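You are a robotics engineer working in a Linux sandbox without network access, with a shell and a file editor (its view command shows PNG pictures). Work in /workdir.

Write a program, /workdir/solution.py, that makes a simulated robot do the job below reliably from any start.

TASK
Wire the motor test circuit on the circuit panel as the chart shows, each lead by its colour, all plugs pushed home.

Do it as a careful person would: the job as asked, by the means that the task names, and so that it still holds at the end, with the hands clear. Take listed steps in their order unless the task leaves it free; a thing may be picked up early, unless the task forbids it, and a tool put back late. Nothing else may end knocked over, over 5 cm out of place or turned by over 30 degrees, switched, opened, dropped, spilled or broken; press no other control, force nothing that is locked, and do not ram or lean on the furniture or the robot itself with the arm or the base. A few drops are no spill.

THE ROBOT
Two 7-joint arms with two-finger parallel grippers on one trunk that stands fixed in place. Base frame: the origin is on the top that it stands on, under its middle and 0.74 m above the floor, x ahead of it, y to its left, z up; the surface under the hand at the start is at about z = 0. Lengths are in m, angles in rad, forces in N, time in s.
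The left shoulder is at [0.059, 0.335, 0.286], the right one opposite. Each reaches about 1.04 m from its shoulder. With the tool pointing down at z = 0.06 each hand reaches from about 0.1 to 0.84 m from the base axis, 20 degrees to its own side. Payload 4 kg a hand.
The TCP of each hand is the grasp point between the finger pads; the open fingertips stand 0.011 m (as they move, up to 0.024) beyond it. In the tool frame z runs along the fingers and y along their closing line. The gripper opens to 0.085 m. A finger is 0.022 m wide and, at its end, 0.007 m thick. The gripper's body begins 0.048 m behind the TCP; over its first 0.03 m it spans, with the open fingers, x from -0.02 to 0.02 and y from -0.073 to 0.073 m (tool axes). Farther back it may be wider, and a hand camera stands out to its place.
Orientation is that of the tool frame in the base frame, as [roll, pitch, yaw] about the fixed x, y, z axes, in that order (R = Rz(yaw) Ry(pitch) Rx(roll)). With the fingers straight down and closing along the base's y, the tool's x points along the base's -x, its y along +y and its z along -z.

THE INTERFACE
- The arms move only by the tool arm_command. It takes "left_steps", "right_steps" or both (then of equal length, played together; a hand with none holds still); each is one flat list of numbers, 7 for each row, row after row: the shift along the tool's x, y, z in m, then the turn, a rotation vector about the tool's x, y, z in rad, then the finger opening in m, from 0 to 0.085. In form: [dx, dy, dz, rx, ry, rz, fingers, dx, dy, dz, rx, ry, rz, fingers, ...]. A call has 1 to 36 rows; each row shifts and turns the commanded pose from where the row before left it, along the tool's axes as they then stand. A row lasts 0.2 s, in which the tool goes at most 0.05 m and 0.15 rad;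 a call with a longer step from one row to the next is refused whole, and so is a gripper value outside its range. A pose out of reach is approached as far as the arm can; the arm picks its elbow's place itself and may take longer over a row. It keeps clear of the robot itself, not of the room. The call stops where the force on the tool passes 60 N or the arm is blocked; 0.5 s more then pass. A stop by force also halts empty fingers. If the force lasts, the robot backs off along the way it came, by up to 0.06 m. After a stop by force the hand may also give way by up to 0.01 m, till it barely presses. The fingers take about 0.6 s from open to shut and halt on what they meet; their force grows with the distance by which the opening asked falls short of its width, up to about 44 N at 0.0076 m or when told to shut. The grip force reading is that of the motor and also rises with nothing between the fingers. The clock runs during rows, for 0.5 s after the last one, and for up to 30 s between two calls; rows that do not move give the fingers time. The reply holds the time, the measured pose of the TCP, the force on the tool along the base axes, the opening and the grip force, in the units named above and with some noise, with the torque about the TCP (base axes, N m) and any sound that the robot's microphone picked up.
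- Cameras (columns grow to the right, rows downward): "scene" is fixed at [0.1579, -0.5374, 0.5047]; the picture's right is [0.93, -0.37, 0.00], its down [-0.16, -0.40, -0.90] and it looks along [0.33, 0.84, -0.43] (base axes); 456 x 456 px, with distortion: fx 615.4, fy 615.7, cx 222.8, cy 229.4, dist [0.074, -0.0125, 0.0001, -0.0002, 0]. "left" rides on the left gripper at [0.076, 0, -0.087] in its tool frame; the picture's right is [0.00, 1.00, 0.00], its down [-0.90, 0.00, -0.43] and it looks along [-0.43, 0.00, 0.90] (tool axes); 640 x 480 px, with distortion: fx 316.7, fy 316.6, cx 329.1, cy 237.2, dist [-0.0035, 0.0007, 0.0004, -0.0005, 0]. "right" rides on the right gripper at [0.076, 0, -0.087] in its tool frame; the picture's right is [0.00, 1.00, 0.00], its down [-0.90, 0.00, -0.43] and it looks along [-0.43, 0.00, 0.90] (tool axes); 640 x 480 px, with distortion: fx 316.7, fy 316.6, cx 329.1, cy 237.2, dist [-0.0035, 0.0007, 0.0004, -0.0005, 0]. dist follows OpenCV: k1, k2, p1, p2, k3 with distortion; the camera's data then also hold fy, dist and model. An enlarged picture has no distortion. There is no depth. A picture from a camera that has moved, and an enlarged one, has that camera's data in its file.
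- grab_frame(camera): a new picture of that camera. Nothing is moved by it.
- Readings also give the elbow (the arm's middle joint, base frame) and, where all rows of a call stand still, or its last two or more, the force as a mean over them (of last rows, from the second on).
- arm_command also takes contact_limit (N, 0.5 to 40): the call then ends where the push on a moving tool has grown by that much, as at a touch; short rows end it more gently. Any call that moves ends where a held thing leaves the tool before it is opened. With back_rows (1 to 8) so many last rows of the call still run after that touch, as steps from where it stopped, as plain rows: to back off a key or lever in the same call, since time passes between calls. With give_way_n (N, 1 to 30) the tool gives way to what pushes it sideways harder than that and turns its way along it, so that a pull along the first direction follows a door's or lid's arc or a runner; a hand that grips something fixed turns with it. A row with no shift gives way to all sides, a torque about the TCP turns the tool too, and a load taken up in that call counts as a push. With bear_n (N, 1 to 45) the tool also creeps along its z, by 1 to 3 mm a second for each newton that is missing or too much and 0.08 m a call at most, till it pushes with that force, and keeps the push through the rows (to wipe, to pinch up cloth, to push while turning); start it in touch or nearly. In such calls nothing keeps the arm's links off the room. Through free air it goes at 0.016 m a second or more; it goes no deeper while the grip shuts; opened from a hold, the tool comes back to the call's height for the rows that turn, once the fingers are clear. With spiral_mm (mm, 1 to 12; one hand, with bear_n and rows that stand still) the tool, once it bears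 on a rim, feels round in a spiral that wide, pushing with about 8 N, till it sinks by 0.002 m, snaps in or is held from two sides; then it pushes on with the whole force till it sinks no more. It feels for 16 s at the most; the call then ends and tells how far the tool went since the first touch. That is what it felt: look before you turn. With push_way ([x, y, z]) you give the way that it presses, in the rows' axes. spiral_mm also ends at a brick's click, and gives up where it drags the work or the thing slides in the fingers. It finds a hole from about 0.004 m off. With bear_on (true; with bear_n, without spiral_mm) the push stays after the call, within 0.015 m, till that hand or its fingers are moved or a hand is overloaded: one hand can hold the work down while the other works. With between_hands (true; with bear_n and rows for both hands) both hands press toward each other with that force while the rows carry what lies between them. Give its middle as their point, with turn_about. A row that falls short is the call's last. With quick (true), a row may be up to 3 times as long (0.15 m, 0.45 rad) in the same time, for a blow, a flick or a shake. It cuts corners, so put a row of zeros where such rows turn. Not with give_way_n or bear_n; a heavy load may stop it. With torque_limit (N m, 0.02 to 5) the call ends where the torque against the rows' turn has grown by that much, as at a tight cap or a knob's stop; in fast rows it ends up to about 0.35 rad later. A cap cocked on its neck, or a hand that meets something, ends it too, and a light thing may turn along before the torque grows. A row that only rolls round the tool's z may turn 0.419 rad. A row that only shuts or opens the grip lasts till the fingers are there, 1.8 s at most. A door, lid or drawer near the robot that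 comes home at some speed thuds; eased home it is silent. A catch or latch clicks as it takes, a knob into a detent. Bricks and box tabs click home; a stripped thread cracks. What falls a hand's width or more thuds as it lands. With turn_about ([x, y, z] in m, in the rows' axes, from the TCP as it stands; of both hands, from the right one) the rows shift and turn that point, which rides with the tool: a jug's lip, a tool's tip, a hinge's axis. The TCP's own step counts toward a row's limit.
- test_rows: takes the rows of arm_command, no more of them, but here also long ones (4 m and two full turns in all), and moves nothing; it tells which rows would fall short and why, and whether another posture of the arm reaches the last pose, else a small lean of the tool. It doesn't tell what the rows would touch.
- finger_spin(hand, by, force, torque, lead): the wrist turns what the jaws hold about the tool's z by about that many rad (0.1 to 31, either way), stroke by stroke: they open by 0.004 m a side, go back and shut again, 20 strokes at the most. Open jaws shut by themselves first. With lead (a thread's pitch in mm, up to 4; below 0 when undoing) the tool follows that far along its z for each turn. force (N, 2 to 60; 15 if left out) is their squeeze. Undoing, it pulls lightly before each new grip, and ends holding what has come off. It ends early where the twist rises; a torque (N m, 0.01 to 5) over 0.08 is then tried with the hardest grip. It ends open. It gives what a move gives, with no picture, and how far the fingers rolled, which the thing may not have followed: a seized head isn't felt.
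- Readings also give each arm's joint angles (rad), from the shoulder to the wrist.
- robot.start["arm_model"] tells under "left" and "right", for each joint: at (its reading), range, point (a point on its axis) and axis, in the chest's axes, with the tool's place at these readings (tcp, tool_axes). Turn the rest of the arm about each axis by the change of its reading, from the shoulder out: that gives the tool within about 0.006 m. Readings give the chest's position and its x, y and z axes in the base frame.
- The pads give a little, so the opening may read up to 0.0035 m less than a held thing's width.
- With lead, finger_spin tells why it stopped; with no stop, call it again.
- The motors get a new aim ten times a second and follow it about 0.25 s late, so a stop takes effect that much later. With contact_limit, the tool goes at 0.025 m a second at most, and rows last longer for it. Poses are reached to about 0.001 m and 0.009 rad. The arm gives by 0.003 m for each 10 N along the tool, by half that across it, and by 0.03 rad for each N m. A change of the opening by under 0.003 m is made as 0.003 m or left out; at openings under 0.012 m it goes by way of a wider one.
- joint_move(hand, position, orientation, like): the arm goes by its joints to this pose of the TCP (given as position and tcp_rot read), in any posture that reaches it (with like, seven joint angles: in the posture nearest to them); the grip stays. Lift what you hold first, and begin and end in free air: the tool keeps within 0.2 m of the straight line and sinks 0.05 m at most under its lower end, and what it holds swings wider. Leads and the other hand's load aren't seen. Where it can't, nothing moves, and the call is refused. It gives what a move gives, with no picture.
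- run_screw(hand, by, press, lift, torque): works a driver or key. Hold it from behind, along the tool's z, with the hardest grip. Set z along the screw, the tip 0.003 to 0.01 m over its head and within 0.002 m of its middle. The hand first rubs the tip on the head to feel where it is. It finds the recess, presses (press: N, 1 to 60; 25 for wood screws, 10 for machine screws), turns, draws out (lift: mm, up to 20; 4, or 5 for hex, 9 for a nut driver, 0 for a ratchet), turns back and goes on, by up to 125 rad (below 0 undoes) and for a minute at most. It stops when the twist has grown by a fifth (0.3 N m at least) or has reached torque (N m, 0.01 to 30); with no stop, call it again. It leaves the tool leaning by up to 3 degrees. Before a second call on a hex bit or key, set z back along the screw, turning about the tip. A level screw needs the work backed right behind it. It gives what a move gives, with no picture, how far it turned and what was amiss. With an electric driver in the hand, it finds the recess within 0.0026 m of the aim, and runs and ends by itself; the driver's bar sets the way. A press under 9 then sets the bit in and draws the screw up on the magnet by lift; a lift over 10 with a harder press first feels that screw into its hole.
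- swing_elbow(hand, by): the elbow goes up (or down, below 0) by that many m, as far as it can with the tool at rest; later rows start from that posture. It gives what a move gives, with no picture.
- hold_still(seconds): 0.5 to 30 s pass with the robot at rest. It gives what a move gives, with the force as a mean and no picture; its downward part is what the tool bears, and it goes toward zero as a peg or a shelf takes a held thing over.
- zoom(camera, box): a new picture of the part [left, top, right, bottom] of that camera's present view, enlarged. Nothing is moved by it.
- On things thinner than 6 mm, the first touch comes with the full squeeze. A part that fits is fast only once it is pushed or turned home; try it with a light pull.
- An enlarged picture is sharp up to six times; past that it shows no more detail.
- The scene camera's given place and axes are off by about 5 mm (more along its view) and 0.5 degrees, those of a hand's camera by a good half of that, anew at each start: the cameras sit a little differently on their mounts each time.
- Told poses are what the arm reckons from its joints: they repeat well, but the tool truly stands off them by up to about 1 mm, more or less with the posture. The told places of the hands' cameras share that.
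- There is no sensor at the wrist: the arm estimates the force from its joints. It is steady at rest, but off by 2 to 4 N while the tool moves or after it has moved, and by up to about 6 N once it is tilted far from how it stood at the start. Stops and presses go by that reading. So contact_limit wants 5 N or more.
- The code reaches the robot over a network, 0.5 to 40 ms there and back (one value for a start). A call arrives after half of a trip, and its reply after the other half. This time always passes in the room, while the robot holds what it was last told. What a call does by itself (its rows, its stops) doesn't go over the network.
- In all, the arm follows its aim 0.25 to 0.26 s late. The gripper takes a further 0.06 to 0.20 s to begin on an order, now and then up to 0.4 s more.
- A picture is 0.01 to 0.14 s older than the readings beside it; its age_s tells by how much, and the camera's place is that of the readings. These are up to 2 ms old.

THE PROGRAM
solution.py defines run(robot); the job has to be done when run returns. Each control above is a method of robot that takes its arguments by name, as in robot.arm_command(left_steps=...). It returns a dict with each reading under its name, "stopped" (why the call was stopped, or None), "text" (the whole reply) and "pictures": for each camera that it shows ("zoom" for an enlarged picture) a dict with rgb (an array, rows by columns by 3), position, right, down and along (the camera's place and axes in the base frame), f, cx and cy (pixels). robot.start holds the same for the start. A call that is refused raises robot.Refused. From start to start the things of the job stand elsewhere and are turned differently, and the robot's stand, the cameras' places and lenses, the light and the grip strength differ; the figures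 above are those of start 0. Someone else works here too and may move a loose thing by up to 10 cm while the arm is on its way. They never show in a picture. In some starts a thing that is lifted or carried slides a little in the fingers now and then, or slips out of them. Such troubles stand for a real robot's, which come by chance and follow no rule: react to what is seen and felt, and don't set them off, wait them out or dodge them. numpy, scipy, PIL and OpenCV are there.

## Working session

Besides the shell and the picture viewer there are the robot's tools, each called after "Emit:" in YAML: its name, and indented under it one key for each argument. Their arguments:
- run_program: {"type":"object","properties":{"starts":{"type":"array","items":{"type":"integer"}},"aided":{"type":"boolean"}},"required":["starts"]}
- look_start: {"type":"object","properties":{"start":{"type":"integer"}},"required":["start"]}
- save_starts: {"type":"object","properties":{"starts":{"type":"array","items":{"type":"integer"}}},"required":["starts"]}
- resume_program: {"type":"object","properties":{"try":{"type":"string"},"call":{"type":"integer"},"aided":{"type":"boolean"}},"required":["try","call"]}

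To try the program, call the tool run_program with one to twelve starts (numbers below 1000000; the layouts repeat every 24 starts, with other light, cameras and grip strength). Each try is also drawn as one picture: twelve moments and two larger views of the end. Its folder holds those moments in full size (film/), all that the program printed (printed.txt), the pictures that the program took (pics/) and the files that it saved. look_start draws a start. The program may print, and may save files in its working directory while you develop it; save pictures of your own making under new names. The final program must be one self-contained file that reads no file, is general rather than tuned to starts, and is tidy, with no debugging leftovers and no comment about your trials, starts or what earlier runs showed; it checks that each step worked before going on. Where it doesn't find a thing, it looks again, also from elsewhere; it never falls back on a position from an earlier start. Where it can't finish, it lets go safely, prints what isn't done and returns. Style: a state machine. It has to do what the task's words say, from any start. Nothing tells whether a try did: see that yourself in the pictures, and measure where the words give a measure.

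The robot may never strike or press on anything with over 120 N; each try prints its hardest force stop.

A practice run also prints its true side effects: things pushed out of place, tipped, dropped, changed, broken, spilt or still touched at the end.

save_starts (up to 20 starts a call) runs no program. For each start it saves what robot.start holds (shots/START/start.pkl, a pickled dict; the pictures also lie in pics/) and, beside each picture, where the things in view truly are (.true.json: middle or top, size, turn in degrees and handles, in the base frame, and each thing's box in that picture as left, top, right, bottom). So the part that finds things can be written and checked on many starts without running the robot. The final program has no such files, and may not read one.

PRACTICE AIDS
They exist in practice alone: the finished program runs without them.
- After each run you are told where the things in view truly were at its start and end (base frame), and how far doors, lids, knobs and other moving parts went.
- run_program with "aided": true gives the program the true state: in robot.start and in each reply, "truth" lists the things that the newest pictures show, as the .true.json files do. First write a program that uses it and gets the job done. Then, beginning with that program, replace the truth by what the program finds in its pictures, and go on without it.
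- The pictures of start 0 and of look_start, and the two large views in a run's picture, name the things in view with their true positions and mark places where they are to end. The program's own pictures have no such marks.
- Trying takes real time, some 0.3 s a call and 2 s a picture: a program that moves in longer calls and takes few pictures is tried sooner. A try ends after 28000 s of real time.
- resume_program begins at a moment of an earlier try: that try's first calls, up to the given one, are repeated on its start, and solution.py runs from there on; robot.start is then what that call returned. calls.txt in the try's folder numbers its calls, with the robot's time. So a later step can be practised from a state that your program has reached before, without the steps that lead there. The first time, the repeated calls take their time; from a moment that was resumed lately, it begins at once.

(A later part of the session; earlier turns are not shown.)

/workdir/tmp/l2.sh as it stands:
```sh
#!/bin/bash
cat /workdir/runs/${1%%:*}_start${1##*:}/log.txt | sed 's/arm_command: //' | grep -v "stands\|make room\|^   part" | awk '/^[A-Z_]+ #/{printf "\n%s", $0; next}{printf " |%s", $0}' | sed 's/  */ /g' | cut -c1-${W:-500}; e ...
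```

```bash
cd /workdir; for s in 385 386 389 390 391 393 394 398 399 402 404 405; do d=runs/057_start$s/log.txt; echo "$s: $(grep -o ">> [a-z]* plug is in" $d | awk '{print substr($2,1,1)}' | uniq | tr -d '\n') down-false $(grep -c 'down False' $d) press $(grep -c '^PRESS' $d) pop $(grep -c 'pop' $d) lay $(grep -c '^LAY' $d) strokes $(grep -c stroke $d) blocked $(grep -c blocked $d)"; done; W=420 tmp/l2.sh 057:404 | sed -n 4,22p; echo; W=330 tmp/l2.sh 057:399 | sed -n 4,26p
```

```text
385: byrg down-false 0 press 0 pop 0 lay 0 strokes 0 blocked 0
386: byrg down-false 1 press 0 pop 1 lay 0 strokes 1 blocked 0
389: byrg down-false 0 press 0 pop 0 lay 0 strokes 0 blocked 0
390: byrg down-false 0 press 0 pop 0 lay 0 strokes 0 blocked 0
391: byrg down-false 0 press 0 pop 0 lay 1 strokes 0 blocked 0
393: byrg down-false 0 press 0 pop 0 lay 2 strokes 2 blocked 0
394: byrg down-false 0 press 0 pop 0 lay 5 strokes 0 blocked 0
398: byrg down-false 0 press 0 pop 0 lay 1 strokes 0 blocked 0
399: byrgr down-false 0 press 1 pop 0 lay 2 strokes 0 blocked 0
402: byrg down-false 0 press 0 pop 0 lay 0 strokes 1 blocked 0
404: byrg down-false 0 press 0 pop 0 lay 0 strokes 0 blocked 0
405: byrg down-false 0 press 0 pop 0 lay 1 strokes 1 blocked 0
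READ #18 t=33 |>> chart: red BATTERY + to SWITCH 2; yellow SWITCH 1 to METER +; green BATTERY - to MOTOR -; blue METER - to MOTOR +
WATCH #20 t=38 | panel [259.6 146.7] -90.9 | blue METER - [0.296 0.474 0.006] az 173 el 0 m 0.67 ('left', 1, 0, 0, 0, 0.007) True {'r': 2, 'y': 2, 'g': 2, 'b': 2}
APPROACH #27 t=57 | [0.298 0.474 0.006] az 172 el 0 m 0.62 err [ 0.9 0.1 -0.5] tilt 0/90
PICK #29 t=62 | w 10.9
HAND_OVER #33 t=72 | meet [0.36 0.375 0.188] (0, 20) | held [-4.6 22.1] ang 88 moved [-0.9 0.9] 2 m 0.71 w 11.3 err [ 0.2 -1.9 0.8] tilt 27/65
INSERT #43 t=85 | panel [261.3 146.1] -91.0 | held [ 4.4 35.6] ang 21 moved [0.5 0.2] 2 m 0.52 w 10.9 err [-0.2 -0.9 0.8] tilt 88/2 | probe -0.5 -0.2 12.7 | feel True cam -46 | sleeve None #53 | #54 ['heard: snap'] | home True n3 [-0.3 0.3 0.7] F [2.1 4.5 2. ] | rim 0.3 | rim 0.0 | down True 0.7 [0.05]
LET_STAND #59 t=108 |>> blue plug is in METER -
WATCH #63 t=114 | panel [259.6 146.5] -91.1 | blue MOTOR + [0.284 0.369 0.006] az 53 el -18 m 0.64 ('left', 1, 10, 0, 0, 0.007) True {'r': 2, 'y': 2, 'g': 2, 'b': 1}
APPROACH #68 t=122 | [0.284 0.369 0.006] az 53 el -18 m 0.53 err [-1.3 -0.6 -0.8] tilt 18/71
PICK #70 t=128 | w 10.9
HAND_OVER #74 t=137 | meet [0.32 0.333 0.189] (0, 20) | held [-4.4 21.2] ang 78 moved [ 0.7 -0.2] 2 m 0.75 w 10.9 err [ 0.6 -1.6 -0.5] tilt 27/64 | meet [0.36 0.296 0.187] (0, 10) | held [-4.6 21.7] ang 77 moved [-0.2 0.4] 1 m 0.67 w 10.9 err [-0.2 -1.4 -0. ] tilt 41/51
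INSERT #90 t=156 | wind 84 | panel [261.4 146.1] -91.0 | held [ 4.4 36.5] ang 17 moved [ 0.2 -0.7] 1 m 0.60 w 10.9 err [-0.7 -0.3 0.7] tilt 89/2 | probe -0.3 0.0 12.4 | feel True cam -1 | sleeve None #100 | #101 ['heard: snap'] | home True n3 [-0.6 0.2 0.9] F [2.3 2.4 3.2] | rim - | rim 0.3 | down True 0.9 [0.05]
LET_STAND #106 t=179 |>> blue plug is in MOTOR +
WATCH #109 t=184 | panel [259.6 147.2] -90.9 | yellow SWITCH 1 [0.385 0.487 0.006] az 176 el 0 m 0.49 ('left', 1, 0, 0, 0, 0.007) True {'r': 2, 'y': 2, 'g': 2}
APPROACH #114 t=192 | [0.385 0.487 0.006] az 175 el 0 m 0.43 err [-0.1 0.6 -0.5] tilt 0/90
PICK #116 t=196 | w 10.9
HAND_OVER #120 t=205 | meet [0.36 0.375 0.187] (0, 20) | held [-5. 20.3] ang 89 moved [-1.2 0.2] 1 m 0.39 w 10.9 err [ 0.8 -1.7 0.4] tilt 26/65
INSERT #130 t=220 | panel [261.5 146.2] -90.9 | held [ 4. 35.8] ang 20 moved [0.6 0.8] 0 m 0.53 w 10.9 err [ 0.3 -0.5 0.1] tilt 89/2 | probe -1.0 0.1 12.5 | feel True cam -136 | sleeve None #140 | #142 ['heard: snap'] | home True n4 [-0.3 0.3 -0.7] F [2.6 3.9 2.8] | rim 0.4 | rim 0.3 | down True -0.7 [0.05]
LET_STAND #147 t=246 |>> yellow plug is in SWITCH 1

CALIBRATE #6 t=8 | cal rms 0.037 [11, 12, 12, 12, 12, 12] | walls 0.712 0.693
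READ #19 t=36 |>> chart: red BATTERY + to SWITCH 2; yellow SWITCH 1 to METER +; green BATTERY - to MOTOR -; blue METER - to MOTOR +
WATCH #21 t=41 | panel [304.1 164.7] -96.1 | blue METER - [0.462 0.427 0.006] az -176 el 0 m 0.60 ('left', 1, 0, 0, 0, 0.007) True {'r': 2, 'y': 2, 'g': 2, 'b': 2}
APPROACH #28 t=60 | [0.462 0.427 0.006] az -177 el 0 m 0.59 err [ 0.7 0. -0.5] tilt 0/90
PICK #30 t=66 | w 10.9
HAND_OVER #34 t=75 | meet [0.36 0.391 0.187] (0, 20) | held [-3.4 20.2] ang 90 moved [-0.3 -0.1] 0 m 0.67 w 10.9 err [ 1.1 -0.7 0.7] tilt 26/65
INSERT #44 t=90 | panel [305.1 164.6] -96.2 | held [ 3.6 37.6] ang 20 moved [-0.5 1.1] 0 m 0.66 w 10.9 err [-0. -0.1 0.3] tilt 90/1 | probe -0.5 -0.2 11.8 | feel True cam -51 | sleeve None #55 | #56 ['heard: snap'] | home True n3 [-1. 0.2 -0.3] F [1.1 3.8 1.8] | rim 0.8 | rim 0.5 | down True -0.3 [0.05]
LET_STAND #61 t=114 |>> blue plug is in METER -
WATCH #65 t=120 | panel [304.1 164.1] -96.1 | panel [303.7 164.8] -96.1 | blue MOTOR + [0.396 0.311 0.006] az 29 el 0 m 0.32 ('left', 1, -40, -8, 20, 0.012) False {'r': 2, 'y': 2, 'g': 2, 'b': 1}
APPROACH #78 t=143 | again 3 None | again 2 None | [0.396 0.311 0.006] az 29 el 0 m 0.32 err [ 0.3 -0.8 -11.5] tilt 0/51 |>> approach: the blue plug is not where it was seen
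RECOVER #84 t=159
WATCH #88 t=164 | panel [303.7 164.6] -96.1 | panel [303.9 164.7] -96.2 | panel [304.6 164.3] -96.2 | panel [303.9 164.5] -96.1 | panel [304.4 164.8] -96.2 | blue MOTOR + [0.397 0.313 0.006] az 23 el 0 m 0.18 ('left', 1, 10, -8, 10, 0.007) True {'r': 2, 'y': 1, 'g': 2, 'b': 1} | cpu 14
APPROACH #115 t=216 | [0.394 0.31 0.011] az 27 el -40 m 0.48 err [ 0.3 -0.3 0. ] tilt 40/51
PICK #120 t=229 | w 10.9
LAY_DOWN #124 t=238
WATCH #129 t=254 | panel [303.4 165. ] -96.1 | blue MOTOR + [0.391 0.378 0.006] az 39 el 0 m 0.63 ('left', 1, 0, 0, 0, 0.007) True {'r': 2, 'y': 2, 'g': 2, 'b': 1}
APPROACH #134 t=260 | [0.392 0.378 0.006] az 39 el 0 m 0.56 err [-0.3 -0.2 -0.5] tilt 0/90
PICK #136 t=265 | w 10.9
HAND_OVER #140 t=274 | meet [0.328 0.391 0.185] (0, 20) | held [-4.5 19.9] ang 89 moved [-0.9 -0.2] 1 m 0.61 w 10.9 err [ 0.7 -1.1 0.9] tilt 26/65
INSERT #151 t=292 | wind 96 | panel [305.1 164.8] -96.0 | held [ 3.9 36.2] ang 21 moved [-0.3 0.9] 1 m 0.72 w 10.9 err [ 0.3 -0.1 -0.3] tilt 89/2 | probe -1.2 -0.1 12.1 | feel True cam 9 | sleeve None #161 | #162 ['heard: snap'] | home True n3 [-0.7 -0.4 0. ] F [-0.3 2.5 2.3] | rim 0.4 | rim 0.5 | down True 0.0 [0.05]
LET_STAND #167 t=312 |>> blue plug is in MOTOR +
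WATCH #170 t=317 | panel [304.2 164.4] -96.1 | unroll right [ 0.5 0.9 -1.1 1.5 1. 0.6 -0.3] [ 0.9 0.6 -0.3 1.4 -0.2 0.5 0.6] | yellow SWITCH 1 [0.248 0.358 0.006] az 155 el 0 m 0.57 ('left', -1, 20, 0, 0, 0.007) True {'r': 2, 'y': 2, 'g': 2}
APPROACH #176 t=328 | [0.248 0.358 0.006] az 154 el 0 m 0.57 err [ 0.6 -0.5 -0.5] tilt 0/90
```

```bash
cd /workdir; W=330 tmp/l2.sh 057:394 | tail -52 | head -48; echo;  W=600 tmp/l2.sh 057:393 | grep -B3 -A2 "does not hold"
```

```text
LET_STAND #307 t=557 |>> red plug is in SWITCH 2
WATCH #310 t=562 | panel? [ 236.4 -117.2] -90.7 | green BATTERY - [0.376 0.108 0.006] az 159 el 0 m 0.51 ('left', 1, 0, 0, 0, 0.007) True {'g': 2}
APPROACH #316 t=572 | [0.376 0.108 0.006] az 159 el 0 m 0.47 err [ 0.4 -1.1 -0.5] tilt 0/90
PICK #319 t=585 | w 10.8
HAND_OVER #323 t=595 | meet [0.36 0.111 0.187] (0, 20) | held [-4.2 20.6] ang 91 moved [-0.8 0.4] 1 m 0.59 w 11.2 err [-0.1 -2.2 -0. ] tilt 24/65
INSERT #333 t=614 | panel [ 237.6 -118. ] -90.7 | held [ 3.8 36.9] ang 21 moved [-0.6 1.5] 1 m 0.66 w 10.8 err [ 1.3 -0.8 -0.4] tilt 89/1 | probe -0.3 0.4 11.9 | feel True cam -166 | sleeve None #343 | #344 ['heard: snap'] | home True n3 [1. 0.4 0.3] F [2.9 2.2 0.4] | rim - | rim - | down True 0.3 [0.05]
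LET_STAND #349 t=637 |>> green plug is in BATTERY -
WATCH #351 t=641 | panel? [ 237.6 -118. ] -90.7 | unroll right [ 1.4 0.3 1. 2.2 -1.3 0.9 2. ] [ 0.2 0.1 -0.4 2.1 -0.8 0.6 1.5] | green MOTOR - [0.383 0.106 0.006] az 59 el 0 m 0.55 ('left', 1, 0, 0, 0, 0.007) True {'g': 1}
APPROACH #358 t=655 | [0.383 0.106 0.005] az 57 el -13 m 0.52 err [-0.4 -1.5 0.3] tilt 13/77
PICK #364 t=665 | w 10.8
HAND_OVER #368 t=675 | meet [0.36 0.112 0.186] (0, 20) | held [-5. 22.6] ang 78 moved [-1.1 1.5] 2 m 0.60 w 10.8 err [-0.3 -2.4 0.5] tilt 42/50
INSERT #379 t=690 |>> insert: the green plug did not go into MOTOR -
RECOVER #380 t=692 | panel? [ 237.6 -118. ] -90.7 | no view left | panel? [ 237.6 -118. ] -90.7
LAY_DOWN #384 t=694
WATCH #389 t=712 | panel [ 236.7 -116.1] -90.7 | green MOTOR - [0.328 0.151 0.005] az 95 el -11 m 0.55 ('left', 1, 10, 0, 0, 0.007) True {'g': 1}
APPROACH #394 t=719 | [0.328 0.151 0.005] az 95 el -11 m 0.51 err [-0.2 -1.5 0.1] tilt 11/77
PICK #396 t=724 | w 10.8
HAND_OVER #400 t=733 | meet [0.36 0.109 0.188] (0, 20) | held [-4.6 20.9] ang 78 moved [-0.8 0.8] 2 m 0.61 w 10.8 err [-0.7 -1.9 0. ] tilt 27/63
INSERT #410 t=745 |>> insert: the green plug did not go into MOTOR -
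RECOVER #411 t=747 | panel? [ 236.7 -116.1] -90.7 | panel [ 237.3 -117.9] -90.7
LAY_DOWN #414 t=751
WATCH #421 t=772 | panel [ 237.8 -115.6] -90.7 | green MOTOR - [0.299 0.186 0.006] az 89 el 0 m 0.56 ('left', 1, 0, 0, 0, 0.007) True {'g': 1}
APPROACH #426 t=780 | [0.299 0.186 0.005] az 93 el -13 m 0.50 err [ 0.1 -0.6 0.3] tilt 13/77
PICK #431 t=789 | w 10.8
HAND_OVER #435 t=798 | meet [0.36 0.11 0.19] (0, 20) | held [-4.9 22.2] ang 79 moved [-0.8 0.8] 1 m 0.70 w 10.8 err [-0.5 -2.1 -0.5] tilt 26/65
INSERT #444 t=810 |>> insert: the green plug did not go into MOTOR -
RECOVER #445 t=811 | panel? [ 237.8 -115.6] -90.7 | panel [ 237.8 -117.9] -90.8
LAY_DOWN #448 t=815
WATCH #455 t=838 | panel [ 237.4 -117.5] -90.7 | green MOTOR - [0.368 0.158 0.005] az 50 el -10 m 0.59 ('left', 1, 10, 0, 0, 0.007) True {'g': 1}
APPROACH #462 t=845 | [0.368 0.158 0.005] az 50 el -13 m 0.56 err [ 0.4 -0.8 0.4] tilt 13/77
PICK #464 t=850 | w 10.8
HAND_OVER #468 t=859 | meet [0.36 0.108 0.19 ] (0, 20) | held [-5.3 22.8] ang 79 moved [-1.1 1. ] 1 m 0.71 w 10.8 err [-0.9 -1.5 -0.5] tilt 25/65
INSERT #478 t=872 |>> insert: the green plug did not go into MOTOR -
RECOVER #479 t=874 | panel? [ 237.4 -117.5] -90.7 | panel [ 237.6 -118. ] -90.6
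LAY_DOWN #482 t=878
WATCH #488 t=898 | panel? [ 237.6 -118. ] -90.6 | green MOTOR - [0.278 0.16 0.005] az 108 el -12 m 0.56 ('left', -1, 10, 0, 0, 0.007) True {'g': 1}
APPROACH #494 t=906 | [0.278 0.16 0.005] az 108 el -9 m 0.42 err [ 0.8 -1.3 -0.1] tilt 9/77
PICK #500 t=928 | w 10.8
HAND_OVER #504 t=938 | meet [0.36 0.108 0.19 ] (0, 20) | held [-4.4 22.6] ang 78 moved [-0.4 0.8] 2 m 0.74 w 10.8 err [-0.4 -1.6 -0.3] tilt 27/62
INSERT #513 t=951 |>> insert: the green plug did not go into MOTOR -
RECOVER #514 t=953 | panel? [ 237.6 -118. ] -90.6 | panel [ 237.8 -118.3] -90.7
LAY_DOWN #517 t=957
WATCH #523 t=976 | panel? [ 237.8 -118.3] -90.7 | green MOTOR - [0.276 0.069 0.006] az 141 el 0 m 0.56 ('left', -1, 0, 0, 0, 0.007) True {'g': 1}
APPROACH #529 t=985 | [0.276 0.069 0.006] az 140 el 0 m 0.51 err [ 0. -0.5 -0.5] tilt 0/90
PICK #532 t=996 | w 10.8
HAND_OVER #536 t=1005 | meet [0.368 0.151 0.182] (-60, 20) | held [ 4.2 20.4] ang -90 moved [-0. 0.8] 0 m 0.63 w 10.8 err [ 0. -1.1 -0.1] tilt 25/65
INSERT #546 t=1022 | wind 131 | panel [ 237.2 -117.5] -90.8 | held [ 4.1 34.3] ang 17 moved [-0. -1.2] 2 m 0.64 w 10.8 err [-0.4 -0.8 1.8] tilt 88/1 | wind 163 | panel [ 237.4 -117.8] -90.7 | no view left | no view left | held [ 2.9 36.2] ang 17 moved [-1.2 1.9] 0 m 0.67 w 10.8 err [-0.9 -1.7 -0.2] tilt 90/3 | #562 stopped in ro
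LET_STAND #576 t=1069 |>> green plug is in MOTOR -

APPROACH #29 t=56 | [0.433 0.544 0.006] az -180 el 0 m 0.48 err [ 1.4 -0.9 -0.5] tilt 0/90
PICK #32 t=65 | w 10.8
HAND_OVER #36 t=74 | meet [0.36 0.456 0.187] (0, 20) | held [-3.6 19. ] ang 88 moved [-0.3 -1. ] 2 m 0.61 w 10.8 err [-0.1 -1.3 1.3] tilt 27/66
INSERT #46 t=90 |>> insert: the right hand does not hold the blue plug
RECOVER #47 t=95
WATCH #49 t=97 | panel? [285.7 230.9] -78.9 | blue METER - [0.401 0.488 0.006] az 71 el 0 m 0.61 ('left', 1, 0, 0, 0, 0.007) True {'r': 2, 'y': 2, 'g': 2, 'b': 2}
```

```bash
cd /workdir; W=260 tmp/l2.sh 057:404 | sed -n 23,50p | grep -n "panel" | cut -c1-200; echo; W=260 tmp/l2.sh 057:399 | sed -n 26,36p; cat src/f_plans.py | sed -n '/^class Planner/,/def stroke/p'
```

```text
1:WATCH #151 t=253 | panel [259.8 147.9] -90.9 | yellow METER + [0.392 0.401 0.006] az 78 el 0 m 0.57 ('left', 1, 0, 0, 0, 0.007) True {'r': 2, 'y': 1, 'g': 2}
5:INSERT #187 t=308 | wind 55 | panel [261.4 146.3] -90.9 | held [ 4.6 35.6] ang 24 moved [1.6 0.3] 4 m 0.67 w 10.9 err [ 0.3 -0.3 0.6] tilt 86/4 | probe 0.2 -0.1 12.5 | feel True cam -121 | sleeve No
7:WATCH #210 t=342 | panel [259.3 146. ] -90.9 | red BATTERY + [0.196 0.46 0.006] az 158 el 0 m 0.61 ('left', 1, 20, 8, 0, 0.007) True {'r': 2, 'g': 2}
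11:INSERT #230 t=381 | panel [261.4 146.1] -90.9 | held [ 1. 36.8] ang 6 moved [ 0.4 -0.3] 3 m 0.75 w 10.9 err [ 1.4 -0.5 0.8] tilt 88/1 | probe -0.7 -0.4 12.8 | feel True cam -166 | sleeve None #240 
13:WATCH #250 t=410 | panel [259.9 146.6] -91.0 | red SWITCH 2 [0.292 0.419 0.006] az 121 el 0 m 0.64 ('left', 1, 10, 0, 0, 0.007) True {'r': 1, 'g': 2}
17:INSERT #270 t=444 | wind 58 | panel [261.3 146.5] -90.9 | held [ 3.6 37.1] ang 17 moved [-0.1 0.3] 2 m 0.56 w 10.9 err [-1. 0.2 0.2] tilt 88/1 | probe -0.4 -0.2 12.0 | feel True cam 329 | sleeve No
19:WATCH #291 t=475 | panel [259.9 146.3] -91.1 | green BATTERY - [0.218 0.341 0.006] az 172 el 0 m 0.61 ('left', -1, 20, 0, 0, 0.007) True {'g': 2}
23:INSERT #316 t=526 | panel [261.6 146. ] -90.9 | held [ 2.8 39.3] ang 11 moved [ 0.2 -0.4] 1 m 0.67 w 10.9 err [ 0.8 -0.3 0. ] tilt 89/1 | probe -0.7 0.1 12.4 | feel True cam -136 | sleeve None #327
25:WATCH #337 t=557 | panel [259.7 146.6] -90.9 | green MOTOR - [0.217 0.361 0.006] az 142 el 0 m 0.61 ('left', 1, 20, 8, 0, 0.007) True {'g': 1}

APPROACH #176 t=328 | [0.248 0.358 0.006] az 154 el 0 m 0.57 err [ 0.6 -0.5 -0.5] tilt 0/90
PICK #179 t=338 | w 10.9
HAND_OVER #183 t=347 | meet [0.426 0.395 0.18 ] (110, 10) | held [ 6.2 19.4] ang -142 moved [ 2.2 -3.1] 72 m 0.74 w 10.9 err [ 0.9 -0.6 0.1] tilt 16/106 | meet [0.351 0.318 0.173] (60, 20) | held [ 6.1 19.1] ang -143 moved [-0.1 -0.3] 1 m 0.76 w 10.9 err [ 0.8
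INSERT #200 t=382 | panel [279.3 181.8] -83.8 | panel [279.1 181.6] -83.8 | held [ 3.7 35.9] ang 22 moved [-0.4 0.3] 0 m 0.52 w 10.9 err [ 0.6 -0.3 0.1] tilt 89/1 | probe -0.2 0.0 12.4 | feel True cam -129 | sleeve None #212 | #214 ['heard: snap'] | home True 
LET_STAND #219 t=408 |>> yellow plug is in SWITCH 1
WATCH #223 t=415 | unroll right [ 0.6 0.6 -1.1 1.7 0.9 1. 2.1] [ 0.9 0.4 -0.5 1.6 0.5 0.9 2.5] | panel? [279.1 181.6] -83.8 | yellow METER + [0.242 0.365 0.006] az 160 el 0 m 0.43 ('left', -1, 20, 0, 0, 0.007) True {'r': 2, 'y': 1, 'g': 2}
APPROACH #229 t=433 | [0.243 0.364 0.007] az 154 el -19 m 0.63 err [ 0.4 -0.5 0.8] tilt 19/73
PICK #236 t=454 | w 5.6
LAY_DOWN #240 t=463
WATCH #246 t=480 | panel? [279.1 181.6] -83.8 | yellow METER + [0.361 0.455 0.006] az 102 el 0 m 0.64 ('left', 1, 0, 0, 0, 0.007) True {'r': 2, 'y': 1, 'g': 2}
APPROACH #250 t=486 | [0.361 0.455 0.006] az 102 el 0 m 0.64 err [ 0.3 -0.8 -0.5] tilt 0/89
class Planner:
    """Finds moves that the arms can make, without moving them."""

    def __init__(self, rig):
        self.rig, self.room = rig, rig.room

    def reach_down(self, stance, grip, other):
        """The path to over a grip near the table, and the stance when lifted again; or None."""
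        rig, top = self.rig, raised(grip @ HOVER)
        if not rig.arms[stance.hand].within_reach(np.array([grip, grip @ HOVER, top])).all():
            return None
        if rig.clearance([grip], other, None) < 0 or not (found := rig.route(stance, top, other)):
            return None
        lifted = rig.trace(found[1], chain(top, grip @ HOVER, grip, grip @ HOVER, top), other)
        return lifted and (found[0] + chain(top, grip @ HOVER), lifted)

    def shoving(self, stance, pinch, plug, away, other, seated):
        """The poses in which shut fingertips, a little off its line, push a plug back by its pin; or None."""
        axis = across(plug.axis, UP)
        ahead = plug.front + (PIN + BITE + 0.006) * axis + 0.004 * away
        ahead[2] = SLEEVE / 2 + FACE * (plug.front[2] > FACE)
        start = Pinch(pinch.hand, pinch.side, pinch.lean, 0, 0, BITE).pose(Plug(ahead, axis), self.room)
        for length in (0.05, 0.035, 0.022) if start is not None else ():
            stroke = [start, *sweep(start, shifted(start, -length * axis), 0.005)]
            path = chain(stance.pose, start @ HOVER, start, stroke[-1], stroke[-1] @ HOVER, pace=0.02)
            if plug_clearance(path, seated) > 0.002 and self.rig.trace(stance, path, other):
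                return stroke
        return None

    def nudges(self, goal):
        """Pushes on the panel's sides that bring it nearer to a pose, the best first.

        Each is a hand, the tool's first and last pose, and the pose in which it should leave the panel.
        """
        def misfit(pose):
            return np.hypot(*gap(pose, goal) * np.array([1, 0.18]))

        def space(pose):
            return self.room.side_distance(place(pose, box_points(PANEL_BOX * (1, 1, 0), 0.04))).min()

        panel, options = self.room.panel, []
        for side, share, slant, length in itertools.product(
                range(0, 360, 90), np.linspace(-0.8, 0.8, 5), (0, -20, 20, -35, 35), (0.015, 0.03, 0.05, 0.075)):
            point = (share * heading(side + 90) - heading(side)) * (*PANEL_HALF, 0)
            way = panel[:3, :3] @ heading(side + slant)
            if misfit(after := pushed(panel, point, length * way)) < misfit(panel) - 0.003:
                if space(after) > min(space(panel) - MM, 0.01):
                    options.append((misfit(after) + abs(slant) / 8000, side, point, way, length, after))
        for _, side, point, way, length, after in sorted(options, key=lambda option: option[0]):
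            inward, touch = panel[:3, :3] @ heading(side), place(panel, point) + FACE / 2 * UP
            for hand, lean, sign in itertools.product(OTHER, (10, 25, -5), (-1, 1)):
                down = heading(azimuth(inward), 90 - lean)
                start = frame(touch - 0.011 * inward - 0.014 * way - FINGERTIP * down, down, sign * inward)
                end = shifted(start, (0.014 + length) * way)
                found = self.reach_down(self.rig.stance(hand), start, None)
                if found and self.rig.arms[hand].within_reach(end) and self.rig.trace(
                        found[1], chain(found[1].pose, start @ HOVER, end @ HOVER, raised(end @ HOVER)), None):
                    yield hand, start, end, after
                    break

    def upright(self, held, socket, height, camera):
        """The tool's pose that holds a plug's front face so high over a socket, its camera at an azimuth."""
        wanted = frame(self.room.socket(socket) + height * UP, -UP, heading(camera))
        return wanted @ inverse(frame(held.front, held.axis, heading(0)))

    def insertion(self, stance, held, socket, seated, other, leash, tried=()):
        """The path to over a socket and the camera's azimuth there, or None.

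        The cord leaves the fingers opposite the camera. It should go off the panel, toward the
        rest of the lead if that still lies beside the panel, and not wind round the hand.
        """
        def cost(camera):
            top = self.upright(held, socket, 0.075, camera)
            return (abs(camera - best) + 20 * (round(camera - best) % 30 > 0)
                    + 3 * (max(winding([top], leash[0]) - 95, 0) if leash else 0)
                    + 500 * sum(angle_between(heading(camera), heading(old)) < 45 for old in tried))

        outward = (0 if leash else -1, np.sign(SOCKETS[socket][1]), 0)
        best, wound = azimuth(-self.room.panel[:3, :3] @ outward), None
        for camera in sorted(best + np.arange(-165, 181, 15), key=cost):
            top, home = (self.upright(held, socket, height, camera) for height in (0.075, 0))
            if not self.rig.arms[stance.hand].within_reach(home) or plug_clearance([home], seated) < 0.002:
                continue
            found = self.rig.route(stance, top, other, leash)
            if found and self.rig.trace(found[1], chain(top, home, home @ HOVER), other):
                if not leash or winding([stance.pose, *found[0]], leash[0]) < 185:
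                    return found[0], camera
                wound = wound or (found[0], camera)
        return wound

    def stroke(self, held, socket, camera, way, distance, seated):
```

```bash
cd /workdir && ls && cat build.sh && wc -l src/*.py && awk 'length>120' src/*.py | wc -l && mkdir -p tmp/src_v13 && cp src/*.py tmp/src_v13/
```

```text
build.sh
dev.py
exp1.py
exp2.py
exp3.py
exp4.py
exp5.py
exp6.py
exp7.py
exp8.py
exp9.py
expA.py
expB.py
expC.py
expD.py
expE.py
lib0.py
pics
resume.py
runs
shots
solution.py
src
start0
tmp
#!/bin/bash
# build.sh [dev]
cd /workdir; python - "$@" <<'P'
import glob,sys
s='\n\n\n'.join(open(f).read().strip('\n') for f in sorted(glob.glob('src/*.py')))+'\n'
for extra in sys.argv[1:]: s+=open(extra+'.py').read()
open('solution.py','w').write(s); compile(s,'solution.py','exec'); print(s.count('\n'),'lines')
P
   191 src/a_geometry.py
   209 src/b_arm.py
   367 src/c_vision.py
   409 src/d_plugs.py
   413 src/e_rig.py
   314 src/f_plans.py
   839 src/g_job.py
  2742 total
0
```

```bash
cd /workdir && W=300 tmp/l2.sh 057:404 | tail -40
```

```text
WATCH #109 t=184 | panel [259.6 147.2] -90.9 | yellow SWITCH 1 [0.385 0.487 0.006] az 176 el 0 m 0.49 ('left', 1, 0, 0, 0, 0.007) True {'r': 2, 'y': 2, 'g': 2}
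APPROACH #114 t=192 | [0.385 0.487 0.006] az 175 el 0 m 0.43 err [-0.1 0.6 -0.5] tilt 0/90
PICK #116 t=196 | w 10.9
HAND_OVER #120 t=205 | meet [0.36 0.375 0.187] (0, 20) | held [-5. 20.3] ang 89 moved [-1.2 0.2] 1 m 0.39 w 10.9 err [ 0.8 -1.7 0.4] tilt 26/65
INSERT #130 t=220 | panel [261.5 146.2] -90.9 | held [ 4. 35.8] ang 20 moved [0.6 0.8] 0 m 0.53 w 10.9 err [ 0.3 -0.5 0.1] tilt 89/2 | probe -1.0 0.1 12.5 | feel True cam -136 | sleeve None #140 | #142 ['heard: snap'] | home True n4 [-0.3 0.3 -0.7] F [2.6 3.9 2.8] | rim 0.4 | rim 0.3 | down True -0.
LET_STAND #147 t=246 |>> yellow plug is in SWITCH 1
WATCH #151 t=253 | panel [259.8 147.9] -90.9 | yellow METER + [0.392 0.401 0.006] az 78 el 0 m 0.57 ('left', 1, 0, 0, 0, 0.007) True {'r': 2, 'y': 1, 'g': 2}
APPROACH #156 t=262 | again 2 0.75 | again 2 0.74 | [0.393 0.4 0.006] az 77 el -15 m 0.74 err [-0.1 0.1 1.6] tilt 15/77
PICK #167 t=279 | w 11.3
HAND_OVER #171 t=288 | meet [0.36 0.374 0.19 ] (0, 20) | held [-7.7 22.8] ang 92 moved [-3.4 1.1] 12 m 0.59 w 11.3 err [ 0. -1. -0.] tilt 13/80 | meet [0.36 0.381 0.187] (0, 20) | held [-7.7 22.5] ang 93 moved [ 0. -0.3] 1 m 0.59 w 11.3 err [-0. -1. 0.2] tilt 24/68
INSERT #187 t=308 | wind 55 | panel [261.4 146.3] -90.9 | held [ 4.6 35.6] ang 24 moved [1.6 0.3] 4 m 0.67 w 10.9 err [ 0.3 -0.3 0.6] tilt 86/4 | probe 0.2 -0.1 12.5 | feel True cam -121 | sleeve None #199 | #201 ['heard: snap'] | home True n4 [ 0.3 0.5 -0.2] F [1.7 4.3 2.9] | rim - | rim 0.2 | down
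LET_STAND #206 t=335 |>> yellow plug is in METER +
WATCH #210 t=342 | panel [259.3 146. ] -90.9 | red BATTERY + [0.196 0.46 0.006] az 158 el 0 m 0.61 ('left', 1, 20, 8, 0, 0.007) True {'r': 2, 'g': 2}
APPROACH #215 t=351 | [0.196 0.461 0.006] az 158 el 0 m 0.59 err [-0.8 0.1 -0.5] tilt 0/90
PICK #217 t=359 | w 10.9
HAND_OVER #221 t=368 | meet [0.36 0.373 0.191] (0, 10) | held [-5.3 25.5] ang 69 moved [-1.7 1.9] 1 m 0.54 w 10.9 err [ 0.2 -1.1 -0.1] tilt 41/50
INSERT #230 t=381 | panel [261.4 146.1] -90.9 | held [ 1. 36.8] ang 6 moved [ 0.4 -0.3] 3 m 0.75 w 10.9 err [ 1.4 -0.5 0.8] tilt 88/1 | probe -0.7 -0.4 12.8 | feel True cam -166 | sleeve None #240 | #242 ['heard: snap'] | home True n4 [0.7 0.1 0.7] F [3. 6.1 2. ] | rim 0.0 | rim 0.4 | down True 0.7 
LET_STAND #247 t=405 |>> red plug is in BATTERY +
WATCH #250 t=410 | panel [259.9 146.6] -91.0 | red SWITCH 2 [0.292 0.419 0.006] az 121 el 0 m 0.64 ('left', 1, 10, 0, 0, 0.007) True {'r': 1, 'g': 2}
APPROACH #255 t=419 | [0.292 0.418 0.006] az 121 el 0 m 0.62 err [-0.3 0. -0.5] tilt 0/90
PICK #257 t=423 | w 10.9
HAND_OVER #261 t=432 | meet [0.36 0.372 0.189] (0, 20) | held [-4.9 21.3] ang 79 moved [-0.6 0.6] 2 m 0.67 w 10.9 err [ 0.2 -1. 0. ] tilt 27/64
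INSERT #270 t=444 | wind 58 | panel [261.3 146.5] -90.9 | held [ 3.6 37.1] ang 17 moved [-0.1 0.3] 2 m 0.56 w 10.9 err [-1. 0.2 0.2] tilt 88/1 | probe -0.4 -0.2 12.0 | feel True cam 329 | sleeve None #280 | #282 ['heard: snap'] | home True n4 [-1.5 0.6 0.1] F [3.4 4.7 2.3] | rim - | rim 0.3 | down T
LET_STAND #287 t=468 |>> red plug is in SWITCH 2
WATCH #291 t=475 | panel [259.9 146.3] -91.1 | green BATTERY - [0.218 0.341 0.006] az 172 el 0 m 0.61 ('left', -1, 20, 0, 0, 0.007) True {'g': 2}
APPROACH #298 t=485 | [0.218 0.342 0.006] az 171 el 0 m 0.60 err [ 0.4 0.1 -0.5] tilt 0/90
PICK #301 t=494 | w 10.9
HAND_OVER #305 t=504 | meet [0.386 0.417 0.18 ] (110, 10) | held [ 3.7 21.9] ang -72 moved [-0.4 0.1] 2 m 0.77 w 10.9 err [ 0.6 -0.2 -0.7] tilt 23/67
INSERT #316 t=526 | panel [261.6 146. ] -90.9 | held [ 2.8 39.3] ang 11 moved [ 0.2 -0.4] 1 m 0.67 w 10.9 err [ 0.8 -0.3 0. ] tilt 89/1 | probe -0.7 0.1 12.4 | feel True cam -136 | sleeve None #327 | #330 ['heard: snap'] | home True n3 [ 0.4 0.5 -2.7] F [2.7 6.3 2.3] | rim - | rim 0.4 | down True -2
LET_STAND #333 t=551 |>> green plug is in BATTERY -
WATCH #337 t=557 | panel [259.7 146.6] -90.9 | green MOTOR - [0.217 0.361 0.006] az 142 el 0 m 0.61 ('left', 1, 20, 8, 0, 0.007) True {'g': 1}
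APPROACH #344 t=573 | [0.218 0.361 0.006] az 141 el 0 m 0.59 err [ 0.9 0. -0.5] tilt 0/86
PICK #347 t=583 | w 10.9
HAND_OVER #351 t=592 | meet [0.36 0.375 0.192] (0, 10) | held [-4.9 25.9] ang 66 moved [-0.8 1.1] 4 m 0.61 w 10.9 err [ 0.3 -1.4 -0.1] tilt 44/47
INSERT #363 t=609 | wind 87 | panel [261.6 146.3] -91.0 | held [-0.1 37.2] ang 7 moved [-0.1 -1.2] 2 m 0.47 w 10.9 err [-0.7 -0.2 1.9] tilt 88/1 | wind 102 | panel [261.4 146.1] -91.0 | held [-0.1 38. ] ang 4 moved [-0. 0.9] 3 m 0.44 w 10.9 err [-0.7 -0.6 0.6] tilt 87/2 | probe -0.8 -0.2 13.0 | feel
LET_STAND #386 t=640 |>> green plug is in MOTOR - | #389 ['heard: thud']
WATCH #389 t=645 | green MOTOR - [0.218 0.361 0.006] az 141 el 0 m 0.59 ('left', 1, 20, 8, 0, 0.007) True {'g': 1}
INSPECT #389 t=645 | panel [265.6 108.9] -80.3 | rim - | rim - | rim 0.2 | rim 0.1 | rim 0.0 | rim - | rim - | panel [265.8 109.4] -80.3 | rim - | rim -0.2 | rim - | rim 0.4 | rim -0.2 | rim - | rim 0.5 | panel [265.7 108.8] -80.3 | rim 0.7 | rim - | rim 0.5 | rim -0.2
WATCH #420 t=671 | green MOTOR - [0.218 0.361 0.006] az 141 el 0 m 0.59 ('left', 1, 20, 8, 0, 0.007) True {'g': 1} |>> done: all plugs are home
```

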